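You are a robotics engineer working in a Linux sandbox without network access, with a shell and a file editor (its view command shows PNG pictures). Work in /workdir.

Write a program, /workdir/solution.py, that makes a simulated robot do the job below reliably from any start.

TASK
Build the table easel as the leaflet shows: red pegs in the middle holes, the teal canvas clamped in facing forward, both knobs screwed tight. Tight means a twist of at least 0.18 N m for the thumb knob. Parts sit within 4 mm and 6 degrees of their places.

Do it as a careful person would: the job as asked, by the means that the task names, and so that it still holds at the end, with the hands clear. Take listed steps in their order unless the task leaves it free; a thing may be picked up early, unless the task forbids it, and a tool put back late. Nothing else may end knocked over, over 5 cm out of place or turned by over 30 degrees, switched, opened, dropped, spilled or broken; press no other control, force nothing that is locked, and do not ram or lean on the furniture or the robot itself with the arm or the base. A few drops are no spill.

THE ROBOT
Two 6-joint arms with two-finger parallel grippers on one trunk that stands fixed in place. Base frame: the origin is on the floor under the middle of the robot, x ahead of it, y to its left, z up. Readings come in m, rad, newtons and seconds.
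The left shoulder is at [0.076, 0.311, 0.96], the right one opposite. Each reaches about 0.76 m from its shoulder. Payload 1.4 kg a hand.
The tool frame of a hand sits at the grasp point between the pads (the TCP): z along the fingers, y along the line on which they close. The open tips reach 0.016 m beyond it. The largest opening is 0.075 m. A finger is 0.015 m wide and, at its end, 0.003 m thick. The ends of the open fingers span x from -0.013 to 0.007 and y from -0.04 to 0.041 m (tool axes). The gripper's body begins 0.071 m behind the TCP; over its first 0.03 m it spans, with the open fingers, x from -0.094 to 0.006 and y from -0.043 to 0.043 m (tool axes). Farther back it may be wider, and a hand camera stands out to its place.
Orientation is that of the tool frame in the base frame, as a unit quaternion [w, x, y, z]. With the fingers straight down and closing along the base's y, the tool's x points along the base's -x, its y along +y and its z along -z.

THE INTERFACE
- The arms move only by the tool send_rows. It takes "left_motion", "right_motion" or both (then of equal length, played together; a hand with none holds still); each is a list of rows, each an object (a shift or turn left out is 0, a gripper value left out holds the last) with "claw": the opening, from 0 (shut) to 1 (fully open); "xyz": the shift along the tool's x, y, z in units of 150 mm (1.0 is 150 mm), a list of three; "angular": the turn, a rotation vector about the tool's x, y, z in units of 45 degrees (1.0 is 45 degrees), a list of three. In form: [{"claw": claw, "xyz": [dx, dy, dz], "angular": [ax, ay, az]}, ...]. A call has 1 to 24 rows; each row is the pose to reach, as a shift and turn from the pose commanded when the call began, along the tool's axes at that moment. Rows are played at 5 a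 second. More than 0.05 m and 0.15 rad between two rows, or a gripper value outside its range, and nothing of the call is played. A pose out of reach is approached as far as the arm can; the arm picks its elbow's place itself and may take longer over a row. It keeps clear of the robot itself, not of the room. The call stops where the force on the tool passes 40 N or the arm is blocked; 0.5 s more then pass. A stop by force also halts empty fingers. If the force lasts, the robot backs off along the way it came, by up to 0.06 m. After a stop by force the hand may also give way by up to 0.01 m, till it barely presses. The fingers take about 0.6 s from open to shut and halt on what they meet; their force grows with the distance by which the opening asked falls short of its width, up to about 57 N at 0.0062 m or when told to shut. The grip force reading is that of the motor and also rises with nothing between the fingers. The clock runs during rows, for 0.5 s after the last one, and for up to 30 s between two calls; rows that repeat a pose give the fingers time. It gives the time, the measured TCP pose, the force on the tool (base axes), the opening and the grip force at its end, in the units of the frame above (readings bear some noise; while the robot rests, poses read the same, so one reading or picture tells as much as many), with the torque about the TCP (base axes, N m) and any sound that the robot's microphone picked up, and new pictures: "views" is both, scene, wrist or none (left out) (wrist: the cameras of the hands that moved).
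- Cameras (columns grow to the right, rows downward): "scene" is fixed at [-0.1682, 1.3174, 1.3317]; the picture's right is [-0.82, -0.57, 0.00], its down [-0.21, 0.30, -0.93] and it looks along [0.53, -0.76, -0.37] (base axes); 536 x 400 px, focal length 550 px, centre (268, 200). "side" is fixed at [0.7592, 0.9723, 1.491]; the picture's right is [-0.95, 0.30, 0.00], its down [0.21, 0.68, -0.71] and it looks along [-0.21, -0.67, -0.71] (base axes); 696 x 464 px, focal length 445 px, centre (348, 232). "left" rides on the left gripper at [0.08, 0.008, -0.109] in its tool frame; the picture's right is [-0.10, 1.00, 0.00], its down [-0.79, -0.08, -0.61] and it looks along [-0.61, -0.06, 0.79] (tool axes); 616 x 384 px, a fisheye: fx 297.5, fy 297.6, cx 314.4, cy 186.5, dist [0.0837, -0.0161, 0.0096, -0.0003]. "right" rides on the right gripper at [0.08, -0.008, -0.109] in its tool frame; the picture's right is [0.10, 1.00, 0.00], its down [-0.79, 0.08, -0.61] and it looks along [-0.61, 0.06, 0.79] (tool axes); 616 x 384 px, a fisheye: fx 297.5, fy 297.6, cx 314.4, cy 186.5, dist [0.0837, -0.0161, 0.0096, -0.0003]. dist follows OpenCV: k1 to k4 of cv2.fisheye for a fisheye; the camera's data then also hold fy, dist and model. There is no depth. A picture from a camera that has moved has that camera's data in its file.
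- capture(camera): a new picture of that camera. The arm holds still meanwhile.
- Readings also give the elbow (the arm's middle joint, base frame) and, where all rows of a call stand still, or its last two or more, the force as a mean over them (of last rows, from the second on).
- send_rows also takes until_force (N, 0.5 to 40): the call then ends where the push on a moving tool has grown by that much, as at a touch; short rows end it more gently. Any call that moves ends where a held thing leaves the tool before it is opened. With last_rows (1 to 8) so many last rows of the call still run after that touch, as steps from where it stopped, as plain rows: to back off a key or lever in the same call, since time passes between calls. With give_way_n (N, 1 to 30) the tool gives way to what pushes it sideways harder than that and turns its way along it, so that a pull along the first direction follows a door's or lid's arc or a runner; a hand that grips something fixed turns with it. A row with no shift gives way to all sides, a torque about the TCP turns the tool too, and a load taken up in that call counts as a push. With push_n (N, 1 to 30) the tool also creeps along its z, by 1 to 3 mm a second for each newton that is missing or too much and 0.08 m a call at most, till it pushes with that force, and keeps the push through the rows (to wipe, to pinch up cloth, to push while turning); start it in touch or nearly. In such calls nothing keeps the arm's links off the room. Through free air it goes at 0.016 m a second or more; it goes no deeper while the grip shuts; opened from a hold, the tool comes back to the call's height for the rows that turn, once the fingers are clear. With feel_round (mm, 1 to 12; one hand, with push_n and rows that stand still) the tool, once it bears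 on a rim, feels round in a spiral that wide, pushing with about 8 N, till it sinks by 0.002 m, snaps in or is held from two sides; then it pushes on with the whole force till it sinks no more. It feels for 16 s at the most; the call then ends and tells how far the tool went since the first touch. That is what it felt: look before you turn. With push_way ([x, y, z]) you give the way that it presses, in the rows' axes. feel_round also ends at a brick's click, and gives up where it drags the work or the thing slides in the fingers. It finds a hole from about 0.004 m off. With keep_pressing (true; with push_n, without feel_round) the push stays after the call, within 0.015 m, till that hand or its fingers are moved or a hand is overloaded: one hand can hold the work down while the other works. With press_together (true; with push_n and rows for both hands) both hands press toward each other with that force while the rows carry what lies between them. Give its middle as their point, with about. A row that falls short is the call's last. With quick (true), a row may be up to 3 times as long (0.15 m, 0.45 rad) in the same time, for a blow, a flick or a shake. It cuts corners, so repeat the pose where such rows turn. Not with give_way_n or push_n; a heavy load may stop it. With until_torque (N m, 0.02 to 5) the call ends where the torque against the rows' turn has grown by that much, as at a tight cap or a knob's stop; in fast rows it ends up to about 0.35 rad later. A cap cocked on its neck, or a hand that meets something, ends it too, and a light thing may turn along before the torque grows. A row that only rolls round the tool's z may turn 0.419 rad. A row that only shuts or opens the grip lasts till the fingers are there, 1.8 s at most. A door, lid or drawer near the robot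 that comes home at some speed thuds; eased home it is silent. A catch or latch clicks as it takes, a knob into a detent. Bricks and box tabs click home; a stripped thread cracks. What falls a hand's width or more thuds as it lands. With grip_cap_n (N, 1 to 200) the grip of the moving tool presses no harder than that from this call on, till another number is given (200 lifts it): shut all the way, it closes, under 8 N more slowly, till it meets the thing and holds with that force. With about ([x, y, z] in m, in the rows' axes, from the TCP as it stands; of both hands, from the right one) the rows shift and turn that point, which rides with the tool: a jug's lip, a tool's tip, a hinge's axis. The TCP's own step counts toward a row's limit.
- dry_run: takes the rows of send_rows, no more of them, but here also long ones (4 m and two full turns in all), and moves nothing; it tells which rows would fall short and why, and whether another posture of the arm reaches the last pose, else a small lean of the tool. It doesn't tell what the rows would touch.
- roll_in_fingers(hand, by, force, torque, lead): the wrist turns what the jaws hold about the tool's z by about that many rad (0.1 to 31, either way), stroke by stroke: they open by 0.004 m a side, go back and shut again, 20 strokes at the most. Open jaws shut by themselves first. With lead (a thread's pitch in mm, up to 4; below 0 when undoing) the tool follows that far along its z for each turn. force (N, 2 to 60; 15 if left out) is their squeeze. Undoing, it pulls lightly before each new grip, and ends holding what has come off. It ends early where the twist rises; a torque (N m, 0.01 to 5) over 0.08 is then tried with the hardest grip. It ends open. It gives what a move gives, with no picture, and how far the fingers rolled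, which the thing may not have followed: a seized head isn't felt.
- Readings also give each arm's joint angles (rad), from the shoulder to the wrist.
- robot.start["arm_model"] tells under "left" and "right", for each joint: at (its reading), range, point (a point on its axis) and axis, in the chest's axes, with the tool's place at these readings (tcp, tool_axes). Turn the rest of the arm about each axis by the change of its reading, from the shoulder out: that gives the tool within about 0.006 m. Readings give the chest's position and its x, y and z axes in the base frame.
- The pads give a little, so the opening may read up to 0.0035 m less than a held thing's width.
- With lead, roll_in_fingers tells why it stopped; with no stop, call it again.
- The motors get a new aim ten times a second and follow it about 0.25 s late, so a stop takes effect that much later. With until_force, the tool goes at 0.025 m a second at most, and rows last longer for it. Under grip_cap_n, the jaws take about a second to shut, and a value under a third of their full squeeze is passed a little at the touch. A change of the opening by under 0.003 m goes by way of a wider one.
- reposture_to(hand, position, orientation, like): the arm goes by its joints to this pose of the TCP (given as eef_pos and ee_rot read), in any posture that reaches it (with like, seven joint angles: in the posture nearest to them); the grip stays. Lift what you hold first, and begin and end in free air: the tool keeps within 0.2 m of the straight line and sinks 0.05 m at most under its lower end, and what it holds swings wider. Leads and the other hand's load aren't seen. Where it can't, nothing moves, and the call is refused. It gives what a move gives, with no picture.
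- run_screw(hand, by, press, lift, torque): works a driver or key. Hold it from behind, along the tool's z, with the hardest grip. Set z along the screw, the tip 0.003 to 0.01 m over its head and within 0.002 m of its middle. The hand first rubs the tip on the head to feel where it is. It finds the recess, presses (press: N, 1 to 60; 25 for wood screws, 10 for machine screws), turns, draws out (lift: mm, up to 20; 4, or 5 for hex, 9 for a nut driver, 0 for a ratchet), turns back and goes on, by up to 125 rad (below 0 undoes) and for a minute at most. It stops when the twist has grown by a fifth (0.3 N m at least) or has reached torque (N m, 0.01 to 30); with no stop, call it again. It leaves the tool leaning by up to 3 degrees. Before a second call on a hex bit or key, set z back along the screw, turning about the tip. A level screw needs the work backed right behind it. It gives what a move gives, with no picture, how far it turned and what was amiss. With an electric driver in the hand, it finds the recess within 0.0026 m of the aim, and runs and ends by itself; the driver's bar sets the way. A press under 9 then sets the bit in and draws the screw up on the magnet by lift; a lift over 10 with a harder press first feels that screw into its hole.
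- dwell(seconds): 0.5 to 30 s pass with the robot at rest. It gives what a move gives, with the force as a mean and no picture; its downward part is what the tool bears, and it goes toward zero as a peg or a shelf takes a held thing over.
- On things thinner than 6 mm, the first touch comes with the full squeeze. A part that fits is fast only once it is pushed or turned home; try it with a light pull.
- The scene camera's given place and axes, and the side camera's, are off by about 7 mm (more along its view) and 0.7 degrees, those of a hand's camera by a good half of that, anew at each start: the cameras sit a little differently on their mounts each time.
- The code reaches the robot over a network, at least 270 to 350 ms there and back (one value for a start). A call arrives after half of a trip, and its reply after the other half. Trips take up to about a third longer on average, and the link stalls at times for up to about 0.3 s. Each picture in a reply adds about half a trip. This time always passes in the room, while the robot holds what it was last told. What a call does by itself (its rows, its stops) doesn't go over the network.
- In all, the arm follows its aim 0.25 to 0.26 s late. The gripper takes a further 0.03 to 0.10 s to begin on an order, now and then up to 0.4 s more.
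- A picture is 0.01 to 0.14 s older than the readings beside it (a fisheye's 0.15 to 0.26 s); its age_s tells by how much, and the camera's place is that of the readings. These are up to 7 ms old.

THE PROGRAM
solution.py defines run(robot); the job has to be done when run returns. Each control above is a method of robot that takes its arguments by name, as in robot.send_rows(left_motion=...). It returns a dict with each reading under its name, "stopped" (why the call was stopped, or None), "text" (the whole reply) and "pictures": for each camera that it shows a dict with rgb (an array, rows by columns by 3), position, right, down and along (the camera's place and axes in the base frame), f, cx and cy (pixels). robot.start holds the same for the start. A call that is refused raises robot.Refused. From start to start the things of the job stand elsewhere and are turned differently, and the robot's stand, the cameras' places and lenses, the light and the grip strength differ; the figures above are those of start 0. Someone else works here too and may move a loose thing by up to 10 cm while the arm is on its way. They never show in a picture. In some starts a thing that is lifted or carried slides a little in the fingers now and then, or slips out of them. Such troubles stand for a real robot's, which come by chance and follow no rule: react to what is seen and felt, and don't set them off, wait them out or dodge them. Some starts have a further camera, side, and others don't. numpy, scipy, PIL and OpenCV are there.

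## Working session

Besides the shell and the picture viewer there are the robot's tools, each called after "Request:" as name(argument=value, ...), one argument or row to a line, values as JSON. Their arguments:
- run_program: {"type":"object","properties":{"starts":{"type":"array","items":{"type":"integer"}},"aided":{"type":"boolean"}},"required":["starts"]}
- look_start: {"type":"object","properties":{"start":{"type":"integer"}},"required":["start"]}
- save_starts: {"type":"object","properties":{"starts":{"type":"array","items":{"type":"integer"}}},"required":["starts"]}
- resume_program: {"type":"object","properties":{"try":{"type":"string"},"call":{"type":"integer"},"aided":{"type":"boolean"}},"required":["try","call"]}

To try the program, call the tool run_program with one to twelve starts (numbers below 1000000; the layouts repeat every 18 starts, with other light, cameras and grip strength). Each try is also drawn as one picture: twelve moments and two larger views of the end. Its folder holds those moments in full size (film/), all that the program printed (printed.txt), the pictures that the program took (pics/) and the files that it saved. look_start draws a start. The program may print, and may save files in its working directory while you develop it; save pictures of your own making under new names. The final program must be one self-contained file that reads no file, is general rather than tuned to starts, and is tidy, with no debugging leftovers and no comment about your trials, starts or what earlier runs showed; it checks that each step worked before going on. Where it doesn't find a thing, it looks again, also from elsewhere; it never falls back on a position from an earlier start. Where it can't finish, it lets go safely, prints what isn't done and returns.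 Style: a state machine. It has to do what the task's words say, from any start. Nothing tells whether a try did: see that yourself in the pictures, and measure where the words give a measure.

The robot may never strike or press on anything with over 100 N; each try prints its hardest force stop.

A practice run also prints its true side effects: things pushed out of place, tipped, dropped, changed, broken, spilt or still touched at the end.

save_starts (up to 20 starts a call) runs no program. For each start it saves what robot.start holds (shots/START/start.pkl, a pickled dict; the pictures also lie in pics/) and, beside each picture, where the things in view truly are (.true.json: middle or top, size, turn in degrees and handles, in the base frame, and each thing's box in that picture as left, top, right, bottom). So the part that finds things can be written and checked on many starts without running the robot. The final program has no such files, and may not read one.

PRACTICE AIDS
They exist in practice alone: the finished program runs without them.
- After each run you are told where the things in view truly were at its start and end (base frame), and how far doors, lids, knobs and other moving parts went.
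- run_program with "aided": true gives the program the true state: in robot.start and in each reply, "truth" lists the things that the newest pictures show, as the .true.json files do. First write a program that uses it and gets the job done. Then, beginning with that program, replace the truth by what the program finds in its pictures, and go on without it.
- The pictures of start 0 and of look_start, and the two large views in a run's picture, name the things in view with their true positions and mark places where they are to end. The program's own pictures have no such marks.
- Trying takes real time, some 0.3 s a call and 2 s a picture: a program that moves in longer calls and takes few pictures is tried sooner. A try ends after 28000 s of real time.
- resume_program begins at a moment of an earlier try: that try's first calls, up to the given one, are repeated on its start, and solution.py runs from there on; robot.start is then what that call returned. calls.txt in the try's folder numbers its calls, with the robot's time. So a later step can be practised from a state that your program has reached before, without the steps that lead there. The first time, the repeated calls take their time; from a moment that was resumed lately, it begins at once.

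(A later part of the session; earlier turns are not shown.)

```bash
cd /workdir && sed -n 1,330p src/n_job.py
```

```text
from m_pushing import *

# ---------------------------------------------------------------- the job, as a state machine

MOST_TROUBLES, MOST_STEPS, MOST_PUSHES = 12, 70, 12
SHIFT_ALLOWED, PEG_IN, PEG_FULLY_IN = 0.0028, 0.0021, 0.0013
TURN_ALLOWED = {"upright": rad(4), "ledge": rad(6), "canvas": rad(3.5), "clamp": rad(4), "rail": rad(4)}


def fitting_of(hands, body, place):
    manner = Pressing if place.covered else {"canvas": Leaning, "knob": Screwing}.get(place.kind, Fitting)
    return manner(hands, body, place)


class State(enum.Enum):
    """Each state is the method of Job with its name, and returns the next state."""
    SURVEY = "find all things on the table"
    CHOOSE = "decide what is to be done next"
    SEARCH = "look for a thing that is not where it was"
    SWEEP = "push a part to where a hand can take it"
    ARRANGE = "slide the easel to where the hands can work on it"
    CLEAR = "move a part out of the way"
    FETCH = "pick up the next part"
    PUT_DOWN = "put a held part back on the table"
    FIT = "put the held part into its place"
    CHECK = "see whether the part is home, and push it home if not"
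    TIGHTEN = "screw a knob tight"
    TIDY = "push a block back to where it stood"
    INSPECT = "look the finished easel over"
    RECOVER = "get the hands free after a trouble"
    LEAVE = "let go, take the hands away and report"
    DONE = "done"


class Job:
    def __init__(self, robot):
        self.robot, self.hands = robot, Hands(robot)
        self.belief, self.planner, self.arms = self.hands.belief, self.hands.planner, self.hands.arms
        self.steps = leaflet_steps()
        self.places = sum(self.steps, [])
        self.place, self.hold, self.fitting, self.obstacle = self.places[0], None, None, None
        self.shunned, self.keep_out, self.goal, self.arranged = [], [], None, False
        self.views, self.due = [], None
        self.count = collections.Counter()

    def run(self):
        state = State.SURVEY
        while state is not State.DONE:
            self.count["steps", self.place] += 1
            self.note(state)  #D
            try:
                state = getattr(self, state.name.lower())()
            except Exception as trouble:
                print(f"Trouble while trying to {state.value}: {trouble}")
                self.explain(trouble)  #D
                self.count["troubles", self.place] += 1
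                state = State.LEAVE if self.worn_out() else State.RECOVER

    def worn_out(self):
        return (self.count["troubles", self.place] > MOST_TROUBLES
                or self.count["steps", self.place] > MOST_STEPS * (1 + (self.place is self.places[0])))

    # ---- what is known

    def held(self):
        return next((body for body in self.belief.bodies if isinstance(body.parent, Arm)), None)

    def lost(self):
        return [body for body in self.belief.bodies
                if body.missed >= LOST and body.kind != "leaflet" and body is not self.held()]

    def loose(self, kind):
        return [body for body in self.belief.all(kind) if body.parent is None]

    def loose_parts(self, without):
        return [body for body in self.planner.movable(without) if body.kind != "foot"]

    def open_places(self):
        """The places of the leaflet's current step that are still to be done."""
        return next(filter(None, ([place for place in step if not place.done] for step in self.steps)), [])

    def is_home(self, place):
        offset, angle = misplacement(place.body, place)
        print("  misplacement", place.kind, offset * 1e3, "%.1f" % np.degrees(angle))  #D
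        away = norm(np.maximum(offset, (-1, -1, 0))) - 0.0004 if place.kind == "canvas" else offset[2]
        return (away < self.shift_allowed(place) and angle < TURN_ALLOWED.get(place.kind, rad(12))
                and not is_astray(place.body, place))

    def shift_allowed(self, place):
        """A peg that stands out a little works its way farther out as the easel is worked on."""
        if place.kind != "peg" or self.count["reseated", place] > 4:
            return SHIFT_ALLOWED
        built = all(other.body for other in self.places)
        return PEG_IN if built or self.count["reseated", place] > 1 else PEG_FULLY_IN

    def given_up(self, place):
        return self.count["reseated", place] >= (8 if place.covered else 4)

    def work_on(self, body):
        self.fitting = fitting_of(self.hands, body, self.place)
        return self.fitting

    def gone_by_then(self, body):
        """What will be out of the way, or can be moved away, when the body's turn comes."""
        later = body.kind in ("clamp", "rail", "knob", "cup")
        return self.planner.movable(body) + self.belief.all("canvas") * later

    def out_of_reach(self):
        """The parts that no hand can pick up where they lie; for those being pushed, at ease."""
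        kinds = ("canvas", "peg", "ledge", "clamp", "rail", "knob", "cup") if self.loose("upright") else [self.place.kind]
        return [body for kind in kinds for body in self.loose(kind)
                if best_worth(self.planner.all_picks(body, self.gone_by_then(body)))
                < (0.6 if 0 < self.count["pushes", body] < 8 else 0.35)]

    def strayed_blocks(self):
        return [block for block in self.belief.bodies if "block" in block.kind
                and homeness(block, block.pose) < 0 and not self.belief.riders(block)]

    # ---- looking

    def first_views(self):
        hands, views = self.hands, []
        if hands.reply is self.robot.start:
            views = [View(self.arms, hand, self.robot.start["pictures"][hand]) for hand in HANDS]
        for view in views:
            self.belief.seat_camera(view)
        for arm in list(self.arms.values())[::-1]:
            hands.park(hands.other(arm))
            for posture in SURVEY[arm.hand]:
                hands.travel(arm, rad(posture))
                views.append(hands.picture(arm))
        return views

    def survey(self):
        hands, belief = self.hands, self.belief
        views = self.views = self.views or self.first_views()
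        belief.bodies = []
        for _ in range(3):
            missing = take_stock(belief, views)
            hands.read(hands.reply)
            if not set(missing) - {"leaflet", "peg block"}:
                for body in belief.bodies:
                    body.home = body.pose
                self.count["surveyed"] += 1
                self.views = []
                return State.CHOOSE
            suspects = hints(belief, views, missing)
            hands.read(hands.reply)
            views += hands.cover(suspects, 2)
            views += hands.cover(table_points(belief, WHOLE_TABLE), 3, views)
        raise Trouble("not found: " + ", ".join(missing))

    def search(self):
        hands, belief = self.hands, self.belief
        body = max(self.lost(), key=lambda b: (b.kind == "foot", b.shape.radius))
        place = next((p for p in self.places if p.body is body), None)
        near = norm(body.middle - self.seat(self.place)[:3, 3]) < 0.25
        if not place and not self.place.body and body.kind == self.place.kind and near:
            place = self.place
        views = []
        if place:
            arm = min(self.arms.values(), key=lambda a: norm(body.middle - arm_base(a.hand)))
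            views = hands.views_of(arm, [belief.foot, body], self.seat(place)[:3, 3])
        x, y, _ = body.middle
        for region in ((x - 0.15, x + 0.15, y - 0.15, y + 0.15), WHOLE_TABLE):
            views += hands.cover(table_points(belief, region), 3 if region is not WHOLE_TABLE else 8, views)
            margin = body.shape.radius * vec(-1, 1, -1, 1)
            found = find_again(belief, views, body, region + margin, place)
            hands.read(hands.reply)
            if found:
                break
        print("  search", body.kind, found, body.middle * 1e3, "on easel" * (body.parent is belief.foot), tr(hands.robot.last, body.kind))  #D
        body.missed = self.count["swept", self.place] = 0
        if place:
            place.body, place.done = body if body.parent is belief.foot else None, place.done and body.parent is belief.foot
        if not found and body.kind == self.place.kind:
            raise Trouble(f"the {body.kind} is nowhere to be seen")
        return State.CHOOSE

    # ---- deciding

    def seat(self, place):
        return self.belief.foot.pose @ place.local

    def choose(self):
        if not self.count["surveyed"]:
            return State.SURVEY
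        if self.worn_out():
            return State.LEAVE
        if self.held() and self.held() is self.due and self.belief.foot.missed < LOST:
            return State.FIT
        if self.lost():
            return State.SEARCH
        for place in self.places:
            if place.kind == "canvas" and place.done and not self.is_home(place) and not self.given_up(place):
                place.done = False
        places = self.open_places()
        if places and self.place not in places:
            self.place, self.shunned = places[0], []
        unswept = places and not self.place.body and not self.count["swept", self.place]
        if self.held() and not (unswept and self.held().kind == "upright"):
            return State.PUT_DOWN
        if unswept:
            return State.SWEEP
        if places and self.place.body:
            return State.TIGHTEN if self.place.kind == "knob" else State.CHECK
        if self.strayed_blocks() and self.count["tidied"] < 8:
            return State.TIDY
        return State.FETCH if places else State.INSPECT

    # ---- getting parts and easel within reach

    def sweep(self):
        stick, far = self.held(), self.out_of_reach()
        print("  far", [(b.kind, b.middle * 1e3) for b in far])  #D
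        held = [[Pusher(stick.parent, self.hands.as_held(stick).grasp)]] if stick else []
        sticks = [[Pusher(arm, grasp) for grasp in STICK_GRASPS] for arm in self.arms.values() if self.loose("upright")]
        fingers = [[Pusher(arm)] for arm in self.arms.values()]
        for sets, lenient in itertools.product((held, sticks, fingers), (False, True)):
            tasks = itertools.product(sets, [body for body in far if self.count["pushes", body] < MOST_PUSHES])
            for pushers, body in sorted(tasks, key=lambda task: self.awkwardness(task[0][0].arm, task[1])):
                pushes = self.freeing_push(body, pushers, lenient)
                uses = [Hold(push.arm, push.pusher.grasp, np.eye(4), max(push.worth, 0) + 0.4)
                        for push in sorted(pushes, key=lambda push: -push.worth) if push.pusher.grasp]
                if not pushes:
                    continue
                if sets is held or sets is fingers and not stick:
                    pushes[0].make(self.hands)
                elif stick:
                    self.put_away(stick, uses)
                elif not self.take(self.loose("upright"), uses, STICK_GRASPS):
                    continue
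                self.count["pushes", body] += 1
                return State.CHOOSE
        self.count["swept", self.place] += 1
        return State.CHOOSE

    def awkwardness(self, arm, body):
        """How far the arm has to reach to push the body; the arm on the uprights' side gets a start."""
        stick = min((norm(b.middle - arm_base(arm.hand)) for b in self.loose("upright")), default=0.0)
        nearest = min(norm(body.middle - arm_base(hand)) for hand in HANDS)
        return norm(body.middle - arm_base(arm.hand)) - nearest + 0.04 * stick

    def freeing_push(self, body, pushers, lenient):
        """A push toward where the body can be picked up; if lenient, once other parts are gone."""
        belief = self.belief
        pushed = belief.all("canvas block")[0] if body.kind == "canvas" else body
        offset = inv(pushed.pose) @ body.pose
        gone = [b for b in self.gone_by_then(body) if lenient or b.kind in ("canvas", "upright", "ledge")]
        obstacles = belief.placed([body, pushed, *gone, *self.arms.values()])
        if pushed is body and not lenient:
            obstacles += [(block.shape, block.pose @ turn(EZ, s * SKEWS[-1]))
                          for block in belief.all("canvas block") for s in BOTH]

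        def worth_at(poses):
            worth = pick_worth(body.kind, poses @ offset, obstacles, 0.01 if pushed is body else 0.004)
            return worth if pushed is body else np.where(worth > 0, 2 + worth + 2 * homeness(pushed, poses), -1)

        return next_push(belief, pushed, pushers, worth_at, 6 if lenient else 3)

    def take(self, bodies, uses, more=()):
        """Pick one of the bodies up with one of these holds, or else put it where that can be
        done. Tells whether either was possible."""
        planner = self.planner
        picks = {body: self.good_picks(body) + (planner.picks(body, body.pose, choices=more) if more else [])
                 for body in bodies}
        options = [(*pair, None, body) for body in bodies for pair in planner.pairs(picks[body], uses)[:1]]
        if max((option[0] for option in options), default=0) < 0.8:
            for body in bodies:
                stop = picks[body] and not self.direct(body.kind) and planner.stopover(body, picks[body], uses)
                if stop:
                    options.append((stop[0] - 0.2 - 0.3 * self.count["stops", body], *stop[1:], body))
        if not options:
            return False
        worth, hold, spot, body = max(options, key=lambda option: option[0])
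        print("  take", body.kind, "%.2f" % worth, hold.arm.hand, (GRASPS[body.kind] + list(more)).index(hold.grasp), "skew %.0f" % np.degrees(hold.skew), "" if spot is None else spot[:3, 3] * 1e3)  #D
        self.pick(body, hold)
        if spot is not None:
            self.count["stops", body] += 1
            self.hands.set_down(body, spot)
        return True

    def good_picks(self, body, ignored=()):
        """The ways to pick the body up; of the canvas, at first only the gentlest."""
        picks = self.planner.all_picks(body, ignored)
        if body.kind == "canvas":
            best = best_worth(self.planner.all_picks(body, self.planner.movable(body)))
            picks = [pick for pick in picks if pick.worth > best - 0.15 - 0.15 * self.count["troubles", self.place]]
        return picks

    def direct(self, kind):
        """Whether such a part should go to the easel without being set down on the way. The canvas
        should, as it could topple; each dead end calls for the other way."""
        return (self.count["dead ends", kind] + (kind == "canvas")) % 2 == 1

    def pick(self, body, hold):
        self.hold, self.due = (body, hold.arm, hold.grasp), None
        self.hands.pick(body, hold)

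    def put_away(self, body, uses):
        held = [self.hands.as_held(body)]
        stop = (uses and self.planner.stopover(body, held, uses)
                or self.planner.stopover(body, held, self.planner.any_hold(body.kind) + held))
        if not stop:
            raise Trouble(f"there is no spot on the table for the {body.kind}")
        self.hands.set_down(body, stop[2])

    def put_down(self):
        body = self.held()
        self.put_away(body, self.planner.fittings(body, self.place) if body.kind == self.place.kind else [])
        return State.CHOOSE

    def fetch(self):
        planner, bodies = self.planner, self.loose(self.place.kind)
        if not any(self.good_picks(body, planner.movable(body)) for body in bodies):
            self.count["swept", self.place] = 0
            for body in bodies:
                self.count["pushes", body] //= 2
                planner.crowded[body] += 1
            raise Trouble(f"no hand reaches the {self.place.kind}")
        options = {place: planner.fittings(bodies[0], place) for place in self.open_places() if not place.body}
        if best_worth(options[self.place]) < 0.35 < max(map(best_worth, options.values())):
            self.place = max(options, key=lambda place: best_worth(options[place]))
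        uses, arranged, self.arranged = options[self.place], self.arranged, False
        print("  fetch", self.place.kind, "%.2f" % best_worth(uses), arranged)  #D
        if not arranged and self.prospect(lenient=True) < 0:
            return State.ARRANGE
        if best_worth(uses) > 0.2 and self.take(bodies, uses):
            self.due = self.held()
            return State.CHOOSE
```

```bash
cd /workdir && sed -n 330,580p src/n_job.py
```

```text
            return State.CHOOSE
        return self.unblock(bodies)

    def unblock(self, bodies):
        """Find what keeps the hands from picking up or from fitting a part, and have it moved."""
        planner, options = self.planner, []
        for body in bodies:
            picks = self.good_picks(body, planner.movable(body))
            uses = planner.fittings(body, self.place, ignored=self.loose_parts(body))
            paths = pick_path(body.pose), fit_path(self.place, self.seat(self.place))
            ways = [(worth, pick, next(use for use in uses if (use.arm, use.grasp) == (pick.arm, pick.grasp)))
                    for worth, pick in planner.pairs(picks, uses)[:8]]
            if not self.direct(body.kind):
                ways += [(min(pick.worth, use.worth) - 0.2, pick, use) for pick in picks[:4] for use in uses[:2]]
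            for worth, *holds in ways:
                blockers = [b for hold, path in zip(holds, paths) for b in planner.blockers(body, hold, path)
                            if b.kind != "foot" or path is paths[0]]
                if blockers:
                    zones = [swept_by(hold, path) for hold, path in zip(holds, paths)]
                    options.append((worth - 0.3 * len(blockers), blockers, zones))
        if not options:
            self.count["dead ends", self.place.kind] += 1
            raise Trouble(f"no hand can bring the {self.place.kind} to its place")
        _, blockers, zones = max(options, key=lambda option: option[0])
        self.obstacle, self.goal = min(blockers, key=lambda b: (b.kind != "foot", b.middle[0])), None
        if self.obstacle.kind == "foot":
            self.keep_out = zones[0]
            return self.stand_elsewhere()
        self.keep_out = zones[0] + zones[1]
        return State.CLEAR

    def stand_elsewhere(self):
        self.shunned.append(self.belief.foot.pose)
        return State.ARRANGE

    def clear(self):
        body, planner = self.obstacle, self.planner
        picks = planner.all_picks(body)
        stop = picks and planner.stopover(body, picks, planner.any_hold(body.kind), self.keep_out)
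        print("  clear", body.kind, stop and stop[2][:3, 3] * 1e3)  #D
        if not stop:
            self.shunned += [self.goal] if self.goal is not None else []
            raise Trouble(f"the {body.kind} is in the way and cannot be moved")
        self.pick(body, stop[1])
        self.hands.set_down(body, stop[2])
        return State.CHOOSE

    def prospect(self, lenient):
        """Above 0 if the current place can be worked on with the easel standing as it does;
        if lenient, once the loose parts are moved out of the way."""
        planner, place = self.planner, self.place
        body = place.body or self.loose(place.kind)[0]
        if place.kind == "knob":
            stroke = Screwing(self.hands, body, place).best_stroke()
            if place.body or stroke.length < 1.6 * SHORTEST_STROKE:
                return stroke.length - 1.6 * SHORTEST_STROKE
        ignored = self.loose_parts(body) * lenient
        if place.body:
            return best_worth(fitting_of(self.hands, body, place).holds_in_place(ignored)) - 0.2
        uses = planner.fittings(body, place, ignored=ignored)
        if best_worth(uses) < 0.35:
            return best_worth(uses) - 0.35
        picks = [pick for body in self.loose(place.kind) for pick in self.good_picks(body, self.loose_parts(body))]
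        if self.direct(place.kind):
            return max([worth for worth, _ in planner.pairs(picks, uses)] + [0]) - 0.35
        return best_worth(picks) - 0.25

    def reach(self, place, body):
        """How the stand of the easel suits this place, and the picking up of this body for it."""
        earlier = self.places[:self.places.index(place)]
        tools = fitting_tools(place, [p for p in self.places if p is not place and (p.body or p in earlier)])
        tools, zones = {arm: tools for arm in self.arms.values()}, {}
        picks = self.good_picks(body, self.planner.movable(body)) if body else []
        for arm in tools if picks else []:
            if self.direct(place.kind):
                mine = [pick for pick in picks if pick.arm is arm and any(pick.grasp is t[0] for t in tools[arm])]
                tools[arm] = [tool for tool in tools[arm] if any(pick.grasp is tool[0] for pick in mine)]
                zones[arm] = mine and swept_by(mine[0], pick_path(body.pose))
            elif norm((body.middle - arm_base(picks[0].arm.hand))[:2]) > 0.58:
                zones[arm] = swept_by(picks[0], pick_path(body.pose))
        return Reach(tools, zones)

    def best_way(self, stands):
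        """The way to a stand that suits the current place, if possible with nothing to move aside."""
        foot, options = self.belief.foot, []
        todo = [self.place] + [place for place in self.places if not place.done and place is not self.place]
        now, loose = foot.local, {kind: iter(sorted(self.loose(kind), key=lambda b: b.middle[0])) for kind in GRASPS}
        reaches = [self.reach(place, None if place.body else next(loose[place.kind], None)) for place in todo]
        keep_out, self.keep_out = self.keep_out * (self.obstacle is foot), []
        for way in itertools.islice(stands.ways(reaches, self.shunned, keep_out), 12):
            foot.local = way[-1]
            try:
                merit = sum(self.prospect(lenient) > 0 for lenient in (True, False))
            finally:
                foot.local = now
            print("   way", len(way), way[-1][:2, 3] * 1e3, "%.0f" % np.degrees(yaw_of(way[-1])), merit, [b.kind for b in stands.in_the_way(way)])  #D
            if merit or len(way) > 1:
                options.append((merit - 0.15 * len(options), way))
                if merit == 2:
                    break
        if not options:
            self.count["dead ends", self.place.kind] += 1
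            raise Trouble("the easel cannot be slid to a better stand")
        return max(options, key=lambda option: option[0])[1]

    def arrange(self):
        foot, planner = self.belief.foot, self.planner
        stands = Stands(planner, foot)
        way = self.best_way(stands)
        self.goal, blockers = way[-1], stands.in_the_way(way)
        swept = [(shape, T @ local) for T in way[::2] + way[-1:] for shape, local in stands.easel]
        while len(way) > 1 and not blockers:
            found = sliding_hold(planner, foot, way)
            if not found:
                found = sliding_hold(planner, foot, way, planner.movable(foot))
                blockers = found and planner.blockers(foot, found[0], pick_path(foot.pose) + way[:found[1]])
                if not blockers:
                    self.shunned.append(way[-1])
                    raise Trouble("no hand can slide the easel that way")
                swept += swept_by(found[0], way[:found[1]])
                break
            hold, count = found
            print("  slide", hold.arm.hand, GRASPS["foot"].index(hold.grasp), count, "of", len(way))  #D
            self.hold = foot, hold.arm, hold.grasp
            self.hands.slide(foot, hold, way[:count])
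            distance, angle = apart(foot.pose, way[count - 1])
            if distance > 0.015 or angle > rad(10):
                return State.CHOOSE
            way = [foot.pose] + way[count:]
        if blockers:
            self.obstacle, self.keep_out = min(blockers, key=lambda b: b.middle[0]), swept
            return State.CLEAR
        self.arranged = True
        return State.CHOOSE

    # ---- building

    def fit(self):
        self.due = None
        self.work_on(self.held()).install()
        return State.CHOOSE

    def finish(self, place):
        """Count the place as done. Work on the knobs and on the cups shakes the pegs, and that on
        the cups may shift the canvas, so these are checked again afterwards."""
        place.done, place.body.missed = True, 0
        shaken_kinds = {"knob": ("peg",), "cup": ("peg", "canvas")}.get(place.kind, ())
        if all(p.done for p in self.places if p.kind == place.kind):
            for again in (p for p in self.places if p.kind in shaken_kinds and p.body):
                again.done, again.covered, again.body.missed = False, again.kind == "peg", 1
                self.count["reseated", again] = self.count["steps", again] = 0

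    def check(self):
        place, earlier = self.place, self.places[self.places.index(self.place) - 1]
        fitting = self.work_on(place.body)
        if place.body.missed or not self.is_home(place):
            fitting.look_over()
        if place.body.missed and not self.count["searched", place]:
            self.count["searched", place] += 1
            place.body.missed = LOST
        elif self.is_home(place) or self.given_up(place):
            self.finish(place)
            if place.kind == "upright":
                self.belief.learn_seated(place.body, fitting.depth())
        elif place.kind != "clamp" or self.is_home(earlier) or self.given_up(earlier):
            self.count["reseated", place] += 1
            try:
                fitting.reseat()
            except Unsuited:
                if self.prospect(lenient=False) < 0:
                    return self.stand_elsewhere()
                raise
        return State.CHOOSE

    def tighten(self):
        try:
            self.work_on(self.place.body).tighten()
        except Unsuited:
            return self.stand_elsewhere()
        self.finish(self.place)
        return State.CHOOSE

    def tidy(self):
        block = self.strayed_blocks()[0]
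        self.count["tidied"] += 1
        for arm in sorted(self.arms.values(), key=lambda a: norm(block.middle - arm_base(a.hand))):
            for push in next_push(self.belief, block, [Pusher(arm)], lambda poses: homeness(block, poses) - 0.1):
                push.make(self.hands)
                return State.CHOOSE
        return State.CHOOSE

    def inspect(self):
        belief = self.belief
        for arm in self.arms.values():
            self.hands.park(self.hands.other(arm))
            self.hands.views_of(arm, [belief.foot, belief.all("canvas")[0]], belief.all("canvas")[0].middle, 1)
        amiss = [place for place in self.places if not self.is_home(place) or place.body.missed >= LOST]
        self.count["inspections"] += 1
        if amiss and self.count["inspections"] < 3:
            for place in amiss:
                place.done = False
            return State.CHOOSE
        return State.LEAVE

    # ---- when something has gone wrong, and at the end

    def recover(self):
        hands, belief, body, fitting = self.hands, self.belief, self.held(), self.fitting
        if self.hold:
            self.planner.failed[self.hold] += 1
        self.hold = self.fitting = None
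        if body and body.parent.opening < EMPTY:
            belief.put(body, None, laid_flat(body, body.pose), ON_TABLE)
            body.missed = LOST
        elif body and fitting and fitting.body is body and fitting.entered:
            fitting.release()
        elif body and fitting and fitting.body is body and fitting.at_entry():
            fitting.back_out(fitting.place.entry + HOVER)
        for arm in self.arms.values():
            if hands.room(arm).gaps(arm.q)[0] < 0.012:
                if not belief.held(arm):
                    hands.jaws_to(arm, opening_for(arm.opening, 0.005))
                hands.withdraw(arm)
        if fitting and fitting.body is self.held():
            self.count["retries", body] += 1
            if self.count["retries", body] % (4 if body.kind == "canvas" else 2):
                self.due = body
        return State.CHOOSE

    def leave(self):
        for step in (self.recover, lambda: self.held() and self.put_down(),
                     *(functools.partial(self.hands.park, arm) for arm in self.arms.values())):
            try:
                step()
            except Exception as trouble:
                print(f"Trouble while leaving: {trouble}")
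        undone = [place.kind for place in self.places if not place.done or not self.is_home(place)]
        undone += [f"{block.kind} back in its place" for block in self.strayed_blocks()]
        print("Not done: " + ", ".join(undone) if undone else "The easel is built.")
        return State.DONE


def run(robot):
    Job(robot).run()
```

```bash
cd /workdir && cat src/k_fitting.py
```

```text
from j_hands import *

# ---------------------------------------------------------------- fitting a part into its place

GAP = 0.006
RINGS = (0.0015, 0.0025, 0.0035, 0.0045, 0.002, 0.003)

# How far past its entry a part has to get to be surely in, and the force that takes it in.
ENTERING = {"upright": (0.008, 2.0), "peg": (0.008, 1.2), "ledge": (0.036, 0.4), "clamp": (0.036, 0.4),
            "rail": (0.007, 0.8), "knob": (0.002, 0.6), "cup": (0.006, 0.6)}


def misplacement(body, place):
    """How far a part on the easel is from its place: its middle's shift along the place's axes,
    and its angle."""
    E = inv(place.local) @ body.local
    E = E @ nearest_spin(body.kind, inv(E))
    return apply(E, body.shape.middle) - body.shape.middle, norm(rotvec(E))


def is_astray(body, place):
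    return body.kind == "peg" and norm(misplacement(body, place)[0][:2]) > 0.012


def nearest_spin(kind, T):
    """Of the turns that leave a part the same, the one nearest to T."""
    if kind in ROUND:
        return turn(EZ, np.arctan2(T[1, 0] - T[0, 1], T[0, 0] + T[1, 1]))
    return min(SPINS[kind], key=lambda spin: norm(rotvec(inv(spin) @ T)))


class Fitting:
    """A part on its way into its place. Its depth is how far it still has to go."""

    def __init__(self, hands, body, place):
        self.hands, self.belief, self.body, self.place = hands, hands.belief, body, place
        self.foot, self.arm, self.watcher = hands.belief.foot, None, None
        self.spin, self.beside, self.entered, self.clear = np.eye(4), np.zeros(3), False, place.entry + GAP
        self.uprights = sorted((b for b in self.belief.all("upright") if b.parent is self.foot and b is not body),
                               key=lambda b: abs(b.local[0, 3] - place.local[0, 3]))

    def axis_at(self, depth):
        """The place's frame at this depth, following the ledge or the uprights as they truly stand."""
        T = self.foot.pose @ off(self.place.local, depth)
        if self.body.kind == "cup":
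            return self.belief.all("ledge")[0].pose @ shift(np.sign(self.place.local[0, 3]) * CUP_X, -0.001, depth)
        if self.body.kind in THREADED + ("peg", "knob"):
            errors = []
            for upright in self.uprights[:1 + (self.body.kind in THREADED)]:
                ideal = self.foot.pose @ BAR @ shift(np.sign(upright.local[0, 3]) * POST_X, 0, -MORTISE_DEPTH)
                level = min(apply(inv(ideal), T[:3, 3])[2], STUD_END) * EZ
                errors.append(apply(upright.pose, level) - apply(ideal, level))
            T = moved(T, np.mean(errors, axis=0))
        return T

    def part_at(self, depth):
        return self.axis_at(depth) @ self.spin

    def tool_at(self, depth):
        return moved(self.part_at(depth), self.axes() @ self.beside) @ inv(self.body.local)

    def axes(self):
        return (self.foot.pose @ self.place.local)[:3, :3]

    def depth(self):
        return (inv(self.axis_at(0)) @ self.body.pose)[2, 3]

    def tips(self):
        """The points of the part that meet the easel first."""
        if self.body.kind in THREADED:
            return [apply(inv(self.place.local @ self.spin) @ BAR, (s * POST_X, 0, 0)) * vec(1, 1, 0) for s in BOTH]
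        return [vec(0, 0, -0.02 * (self.body.kind == "peg"))]

    def misses(self):
        """How far those points are beside their way, along the place's axes."""
        tips = self.tips()
        return (apply(self.body.pose, tips) - apply(self.part_at(self.depth()), tips)) @ self.axes() * vec(1, 1, 0)

    def leeway(self):
        return np.clip(self.misses().mean(0), -0.004, 0.004)

    def push(self, force):
        return -force * self.axes()[:, 2], apply(self.body.local, np.mean(self.tips(), axis=0))

    def is_on_its_way(self):
        return np.abs(self.misses()).max() < 0.0075

    def look(self):
        """Look with the hand's own camera and with the watcher's. If they keep seeing the easel
        at different places, the watcher is heeded no more."""
        fits = [self.hands.look(self.arm, self.body)]
        for arm in (self.watcher, self.arm) if self.watcher else ():
            before = self.axis_at(0)
            fits.append(self.hands.look(arm, self.body))
            if apart(before, self.axis_at(0))[0] < 0.007:
                return fits
        self.watcher = None
        return fits

    def recheck(self):
        """Look again after a touch. Once the part is in, the easel guides it better than the
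        pictures do."""
        self.belief.loosen(self.foot, BUMPED)
        self.belief.loosen(self.body, IN_HAND * 0.7, self.arm.tool())
        self.look()
        print("seen", delta(self.part_at(0), self.body.pose), tr(self.hands.robot.last, self.body.kind))  #D
        if self.entered:
            self.beside = self.leeway()

    def get_watched(self, depth):
        other = self.hands.other(self.arm)
        mate = {"upright": [self.foot], "cup": self.belief.all("ledge")}.get(self.body.kind, self.uprights)[0]
        lines = [self.tool_at(d) for d in np.linspace(0, self.clear, 4)] if self.body.parent is self.arm else []
        self.watcher = None
        if self.hands.watch(other, apply(self.part_at(depth), self.tips()), [self.body, mate], lines):
            self.watcher = other
            self.hands.look(other, self.body)

    def look_over(self, doubt=ON_EASEL):
        """Look at the part on the easel with each hand's camera."""
        self.belief.loosen(self.body, doubt, self.body.pose)
        for arm in self.hands.arms.values():
            self.hands.views_of(arm, [self.foot, self.body], self.body.middle, 1)

    def at_entry(self):
        return self.depth() < self.place.entry + HOVER and np.abs(self.misses()).max() < 0.015

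    def choose_spin(self):
        holds = self.hands.planner.fittings(self.body, self.place, -0.0012, arms=[self.arm],
                                            choices=[self.hands.as_held(self.body).grasp])
        if not holds:
            raise Trouble(f"the {self.body.kind} cannot go into its place as it is held")
        self.spin = holds[0].spin

    def approach(self):
        self.arm = self.body.parent
        self.choose_spin()
        self.hands.go(self.arm, self.tool_at(self.place.entry + HOVER), speed=0.12)
        self.belief.loosen(self.body, IN_HAND / 2, self.arm.tool())
        self.hands.look(self.arm, self.body)
        self.get_watched(self.place.entry)

    def line_up(self):
        for _ in range(3):
            self.hands.hover(self.arm, self.tool_at(self.clear))
            if max(fit.quality for fit in self.look()) < NO_FIT:
                raise Trouble(f"the {self.body.kind} does not sit in the fingers as it did")
            if self.foot.missed >= LOST:
                raise Trouble("the easel is not where it was")
            print("lined", delta(self.part_at(self.place.entry), self.body.pose), "bias", self.arm.bias * 1e3)  #D
            miss = np.linalg.norm(self.misses() - self.beside, axis=1).max()
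            if miss < 0.0018 and abs(self.depth() - self.clear) < 0.003:
                return
        if miss > 0.0075:
            raise Trouble(f"the {self.body.kind} stays {miss * 1000:.0f} mm beside its way in")

    def circle(self, radius, force):
        """Rub the part lightly round its aim, so that it drops in where the hole truly is."""
        angles = np.arange(12) * 2 * np.pi / 10
        tool = self.tool_at(self.place.entry - 0.003)
        Q = self.arm.solve(np.array([moved(tool, self.axes() @ vec(np.cos(a), np.sin(a), 0) * radius)
                                     for a in angles]))[0]
        self.hands.play(self.arm, shaken(Q + give(self.arm, Q, *self.push(force)), np.full(len(Q), 1.4)))
        print(" ring %.1f" % (radius * 1e3), delta(self.part_at(0), self.body.pose))  #D

    def advance(self, goal, force, stride=0.005, patience=4):
        """Work the part in to this depth in short pushes, so that the soft wrist cannot cant it;
        shake harder while it sticks. Tells whether it got there."""
        stalls, least = 0, stride
        while stalls < patience:
            before = self.depth()
            aim = max(before - stride, goal - 0.002)
            self.hands.glide(self.arm, self.tool_at(aim), 0.003, 1.4 + 0.4 * stalls, self.push(force))
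            print(" adv %.1f" % (aim * 1e3), delta(self.part_at(0), self.body.pose))  #D
            if self.depth() < goal + 0.0005:
                return True
            stalls = stalls + 1 if before - self.depth() < 0.0012 else 0
            stride = min(stride * 1.6, 0.02) if self.depth() < aim + 0.002 else least
        return False

    def feel_way_in(self):
        """Come down on the entry and search round it. Tells whether the part went in."""
        entry, (bite, force) = self.place.entry, ENTERING[self.body.kind]
        self.hands.glide(self.arm, self.tool_at(entry - 0.003), 0.002, push=self.push(force / 2))
        print(" in", delta(self.part_at(0), self.body.pose))  #D
        for radius in (0,) + RINGS:
            if radius:
                self.circle(radius, force)
            if self.depth() < entry - 0.002 or not radius:
                self.beside = self.leeway() * bool(radius)
                self.advance(entry - bite, force, 0.004, 2)
                if self.depth() < entry - min(0.75 * bite, 0.012):
                    self.recheck()
                    return self.depth() < entry - 0.7 * bite and self.is_on_its_way()
                self.beside = np.zeros(3)
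        return False

    def enter(self):
        for attempt in range(5):
            self.beside = np.zeros(3)
            if attempt % 2:
                self.get_watched(self.place.entry)
            self.line_up()
            if self.feel_way_in():
                self.entered, self.beside = True, self.leeway()
                print("  entered", self.body.kind, attempt, self.beside[:2] * 1e3)  #D
                return
            self.back_out(self.clear)
            self.belief.loosen(self.foot, BUMPED)
            self.belief.loosen(self.body, IN_HAND * 0.7, self.arm.tool())
        raise Trouble(f"the {self.body.kind} does not go into its place")

    def back_out(self, depth):
        """Draw the part straight back to this depth."""
        self.arm.aim, self.entered = self.arm.q, False
        way = max(depth - self.depth(), 0) * self.axes()[:, 2]
        self.hands.glide(self.arm, moved(self.arm.tool(), way), 0.003)

    def push_home(self, harder=0.0):
        force = harder + (1.5 if self.body.kind in ("upright", "peg") else 0.2)
        if self.depth() > 0.05:
            self.advance(self.depth() - 0.03, force)
            self.recheck()
        for extra in (0.0, 1.0, 2.5):
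            self.advance(self.place.drop - 0.001, force + extra, patience=3)
            self.recheck()
            if self.depth() < -0.0055 or self.body.kind == "peg" and not self.is_on_its_way():
                if self.place.body is None or self.body.kind == "peg":
                    self.back_out(self.clear)
                raise Trouble(f"the {self.body.kind} meets nothing at its place")
            if self.depth() < self.place.drop + 0.0015:
                return

    def resting(self):
        """Where the part will rest once it is let go, and the doubt about that."""
        depth = max(self.depth() - 0.7 * self.place.drop, 0.0)
        spin = nearest_spin(self.body.kind, inv(self.axis_at(0)) @ self.body.pose)
        sag = 0.05 if self.body.kind in THREADED else 0.015
        return self.axis_at(depth) @ spin, (0.0015, 0.0015, 0.0015 + min(depth, 0.005), sag, 0.015, 0.01)

    def release(self):
        """Let go of the part on the easel, take the hand away and see where the part rests."""
        hands, body, belief = self.hands, self.body, self.belief
        T, doubt = self.resting()
        hands.let_go(body, self.foot, T, np.zeros(6))
        self.place.body, body.missed = body, 1
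        hands.withdraw(self.arm, self.axes()[:, 2] if body.kind == "canvas" else EZ)
        belief.loosen(body, doubt, body.pose)
        belief.loosen(self.foot, BUMPED)
        self.look()
        print("released", delta(self.part_at(0), body.pose), tr(hands.robot.last, body.kind), tr(hands.robot.last, "foot"))  #D

    def install(self):
        """Bring the held part to its place, put it in and take the hand away."""
        self.approach()
        self.enter()
        self.push_home()
        self.release()

    def holds_from(self, way, choices=None, ignored=()):
        holds = self.hands.planner.holds_along(self.body, pick_path(self.body.pose, way), 0.0008, choices, ignored=ignored)
        for hold in holds:
            hold.way = way
        return holds

    def holds_in_place(self, ignored=()):
        """The ways, best first, to get at the part where it sits on the easel."""
        return self.holds_from(self.axes()[:, 2], ignored=ignored)

    def best_hold(self):
        for hold in self.holds_in_place():
            return hold
        raise Unsuited(f"no hand can get at the {self.body.kind} to push it home")

    def regrip(self):
        hold = self.best_hold()
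        self.arm, self.entered = hold.arm, True
        self.hands.grip(self.body, hold)
        self.spin = nearest_spin(self.body.kind, inv(self.axis_at(0)) @ self.body.pose)
        self.get_watched(self.depth())

    def reseat(self):
        """Take hold again of a part that is not quite home, and push it home; a peg in the
        wrong hole comes out first."""
        astray = is_astray(self.body, self.place)
        self.regrip()
        if astray:
            self.back_out(self.clear)
            self.enter()
        self.recheck()
        self.push_home(1.0)
        self.release()


class Pressing(Fitting):
    """Pushes a peg that has crept out under the ledge back in with the shut fingertips, and a
    little upward, so that the ledge's weight does not cant it."""

    def look_over(self):
        """Look under the ledge. The peg counts as out unless the pictures show that it is in."""
        peg, belief = self.body, self.belief
        belief.put(peg, self.foot, self.axis_at(-0.007) @ turn(EX, rad(4)) @ shift(0, 0, 0.011), np.zeros(6))
        belief.loosen(peg, (0.0005, 0.0005, 0.004, 0.02, 0.02, 0), peg.pose)
        for arm in self.hands.arms.values():
            self.hands.views_of(arm, [self.uprights[0], peg], apply(peg.pose, (0, -0.003, 0.009)), 1)
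        peg.missed = 0

    def holds_in_place(self, ignored=()):
        return self.hands.planner.fittings(self.body, self.place, ignored=ignored)

    def reseat(self):
        hands, hold = self.hands, self.best_hold()
        arm, tool = hold.arm, hold.T
        print("  poke", arm.hand, POKES.index(hold.grasp), "%.2f %.1f" % (hold.worth, hold.gap * 1e3), tr(hands.robot.last, "peg"))  #D
        hands.go(arm, self.axis_at(self.place.entry + HOVER) @ tool, speed=0.12, opening=0.0)
        for depth in (0.028, 0.022):
            hands.look(arm, self.foot)
            hands.hover(arm, self.axis_at(depth) @ tool)
        try:
            for depth, force in ((0.004, 0.0), (-POKE_GAP, 2.0), (-POKE_GAP - 0.003, 3.0)):
                push = self.axes() @ vec(0, 0.5, -1) * force, TIP_REACH * EZ
                hands.glide(arm, self.axis_at(depth) @ tool, 0.001, 1.5, push)
                print(" poked", delta(self.axis_at(-POKE_GAP) @ tool, arm.tool()), tr(hands.robot.last, "peg"), tr(hands.robot.last, "foot"))  #D
        finally:
            self.belief.loosen(self.foot, 3 * BUMPED)
            hands.glide(arm, self.axis_at(self.place.entry + HOVER) @ tool, 0.003)
        hands.look(arm, self.foot)
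        self.body.missed = 1


class Leaning(Fitting):
    """Stands the canvas on the ledge, midway between the lip and the uprights, and leans it back."""

    STANCE = shift(0, -0.0025, 0) @ turn(EX, -rad(1.5))

    def tips(self):
        return [vec(s * CANVAS_X, 0, 0) for s in BOTH]

    def depth(self):
        return apply(inv(self.axis_at(0)) @ self.body.pose, self.tips())[:, 2].max()

    def leeway(self):
        return np.zeros(3)

    def look_over(self, doubt=ON_EASEL):
        """Once the clamp is down and the rail is on, the canvas can only have slid sideways."""
        if self.belief.all("rail")[0].parent is self.foot:
            aside, doubt = misplacement(self.body, self.place)[0][0], (0.003, 0.001, 0.0005, 0.01, 0.003, 0.01)
            self.belief.put(self.body, self.foot, self.axis_at(-0.0007) @ shift(aside, 0.0005, 0), np.zeros(6))
        super().look_over(doubt)

    def enter(self):
        """Lower the canvas. While it lands on the lip, its far end is turned more to the uprights;
        while it lands to one side, it is aimed more to the other."""
        side = np.sign(inv(self.body.local)[0, 3])
        near, landings = shift(side * CANVAS_X, 0, 0), 0
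        for attempt in range(6):
            swing = turn(EZ, -side * rad(0.5 + 0.8 * landings))
            self.spin = shift(0, 0.001 * landings, 0) @ near @ swing @ inv(near) @ self.STANCE
            if not self.watcher or attempt == 3:
                self.get_watched(self.place.entry)
            self.line_up()
            self.hands.glide(self.arm, self.tool_at(-0.0025), 0.002, push=self.push(0.3))
            if self.depth() > 0.001:
                self.advance(0.0, 0.5, 0.003, 2)
            self.recheck()
            aside = self.misses()[0, 0]
            if self.depth() < 0.002 and abs(aside) < 0.0013 + 0.0003 * attempt:
                self.entered = True
                return
            landings += self.depth() >= 0.002
            self.beside = np.clip(self.beside - 0.6 * aside * EX, -0.003, 0.003)
            self.back_out(self.clear)
        raise Trouble("the canvas does not come down behind the ledge's lip")

    def push_home(self, harder=0.0):
        """The canvas needs no push."""

    def resting(self):
        return self.body.pose, (0.001, 0.002, 0.001, 0.04, 0.01, 0.015)

    def holds_in_place(self, ignored=()):
        """The hand comes from the side, to a strip that stands out beside an upright."""
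        aside, holds = misplacement(self.body, self.place)[0][0], []
        for side in BOTH:
            inset = min(aside * side, 0)
            choices = [Grasp(shift(-side * inset, 0, 0) @ g.T, g.width, g.cost - 40 * inset)
                       for g in GRASPS["canvas"] if g.T[0, 3] * side > 0]
            holds += self.holds_from(side * self.body.pose[:3, 0], choices, ignored)
        return sorted(holds, key=lambda hold: -hold.worth)

    def reseat(self):
        """Take hold of the canvas again and stand it anew."""
        self.regrip()
        if self.belief.all("clamp")[0].parent is self.foot:
            self.clear = 0.003
        self.back_out(self.clear)
        self.enter()
        self.release()
```

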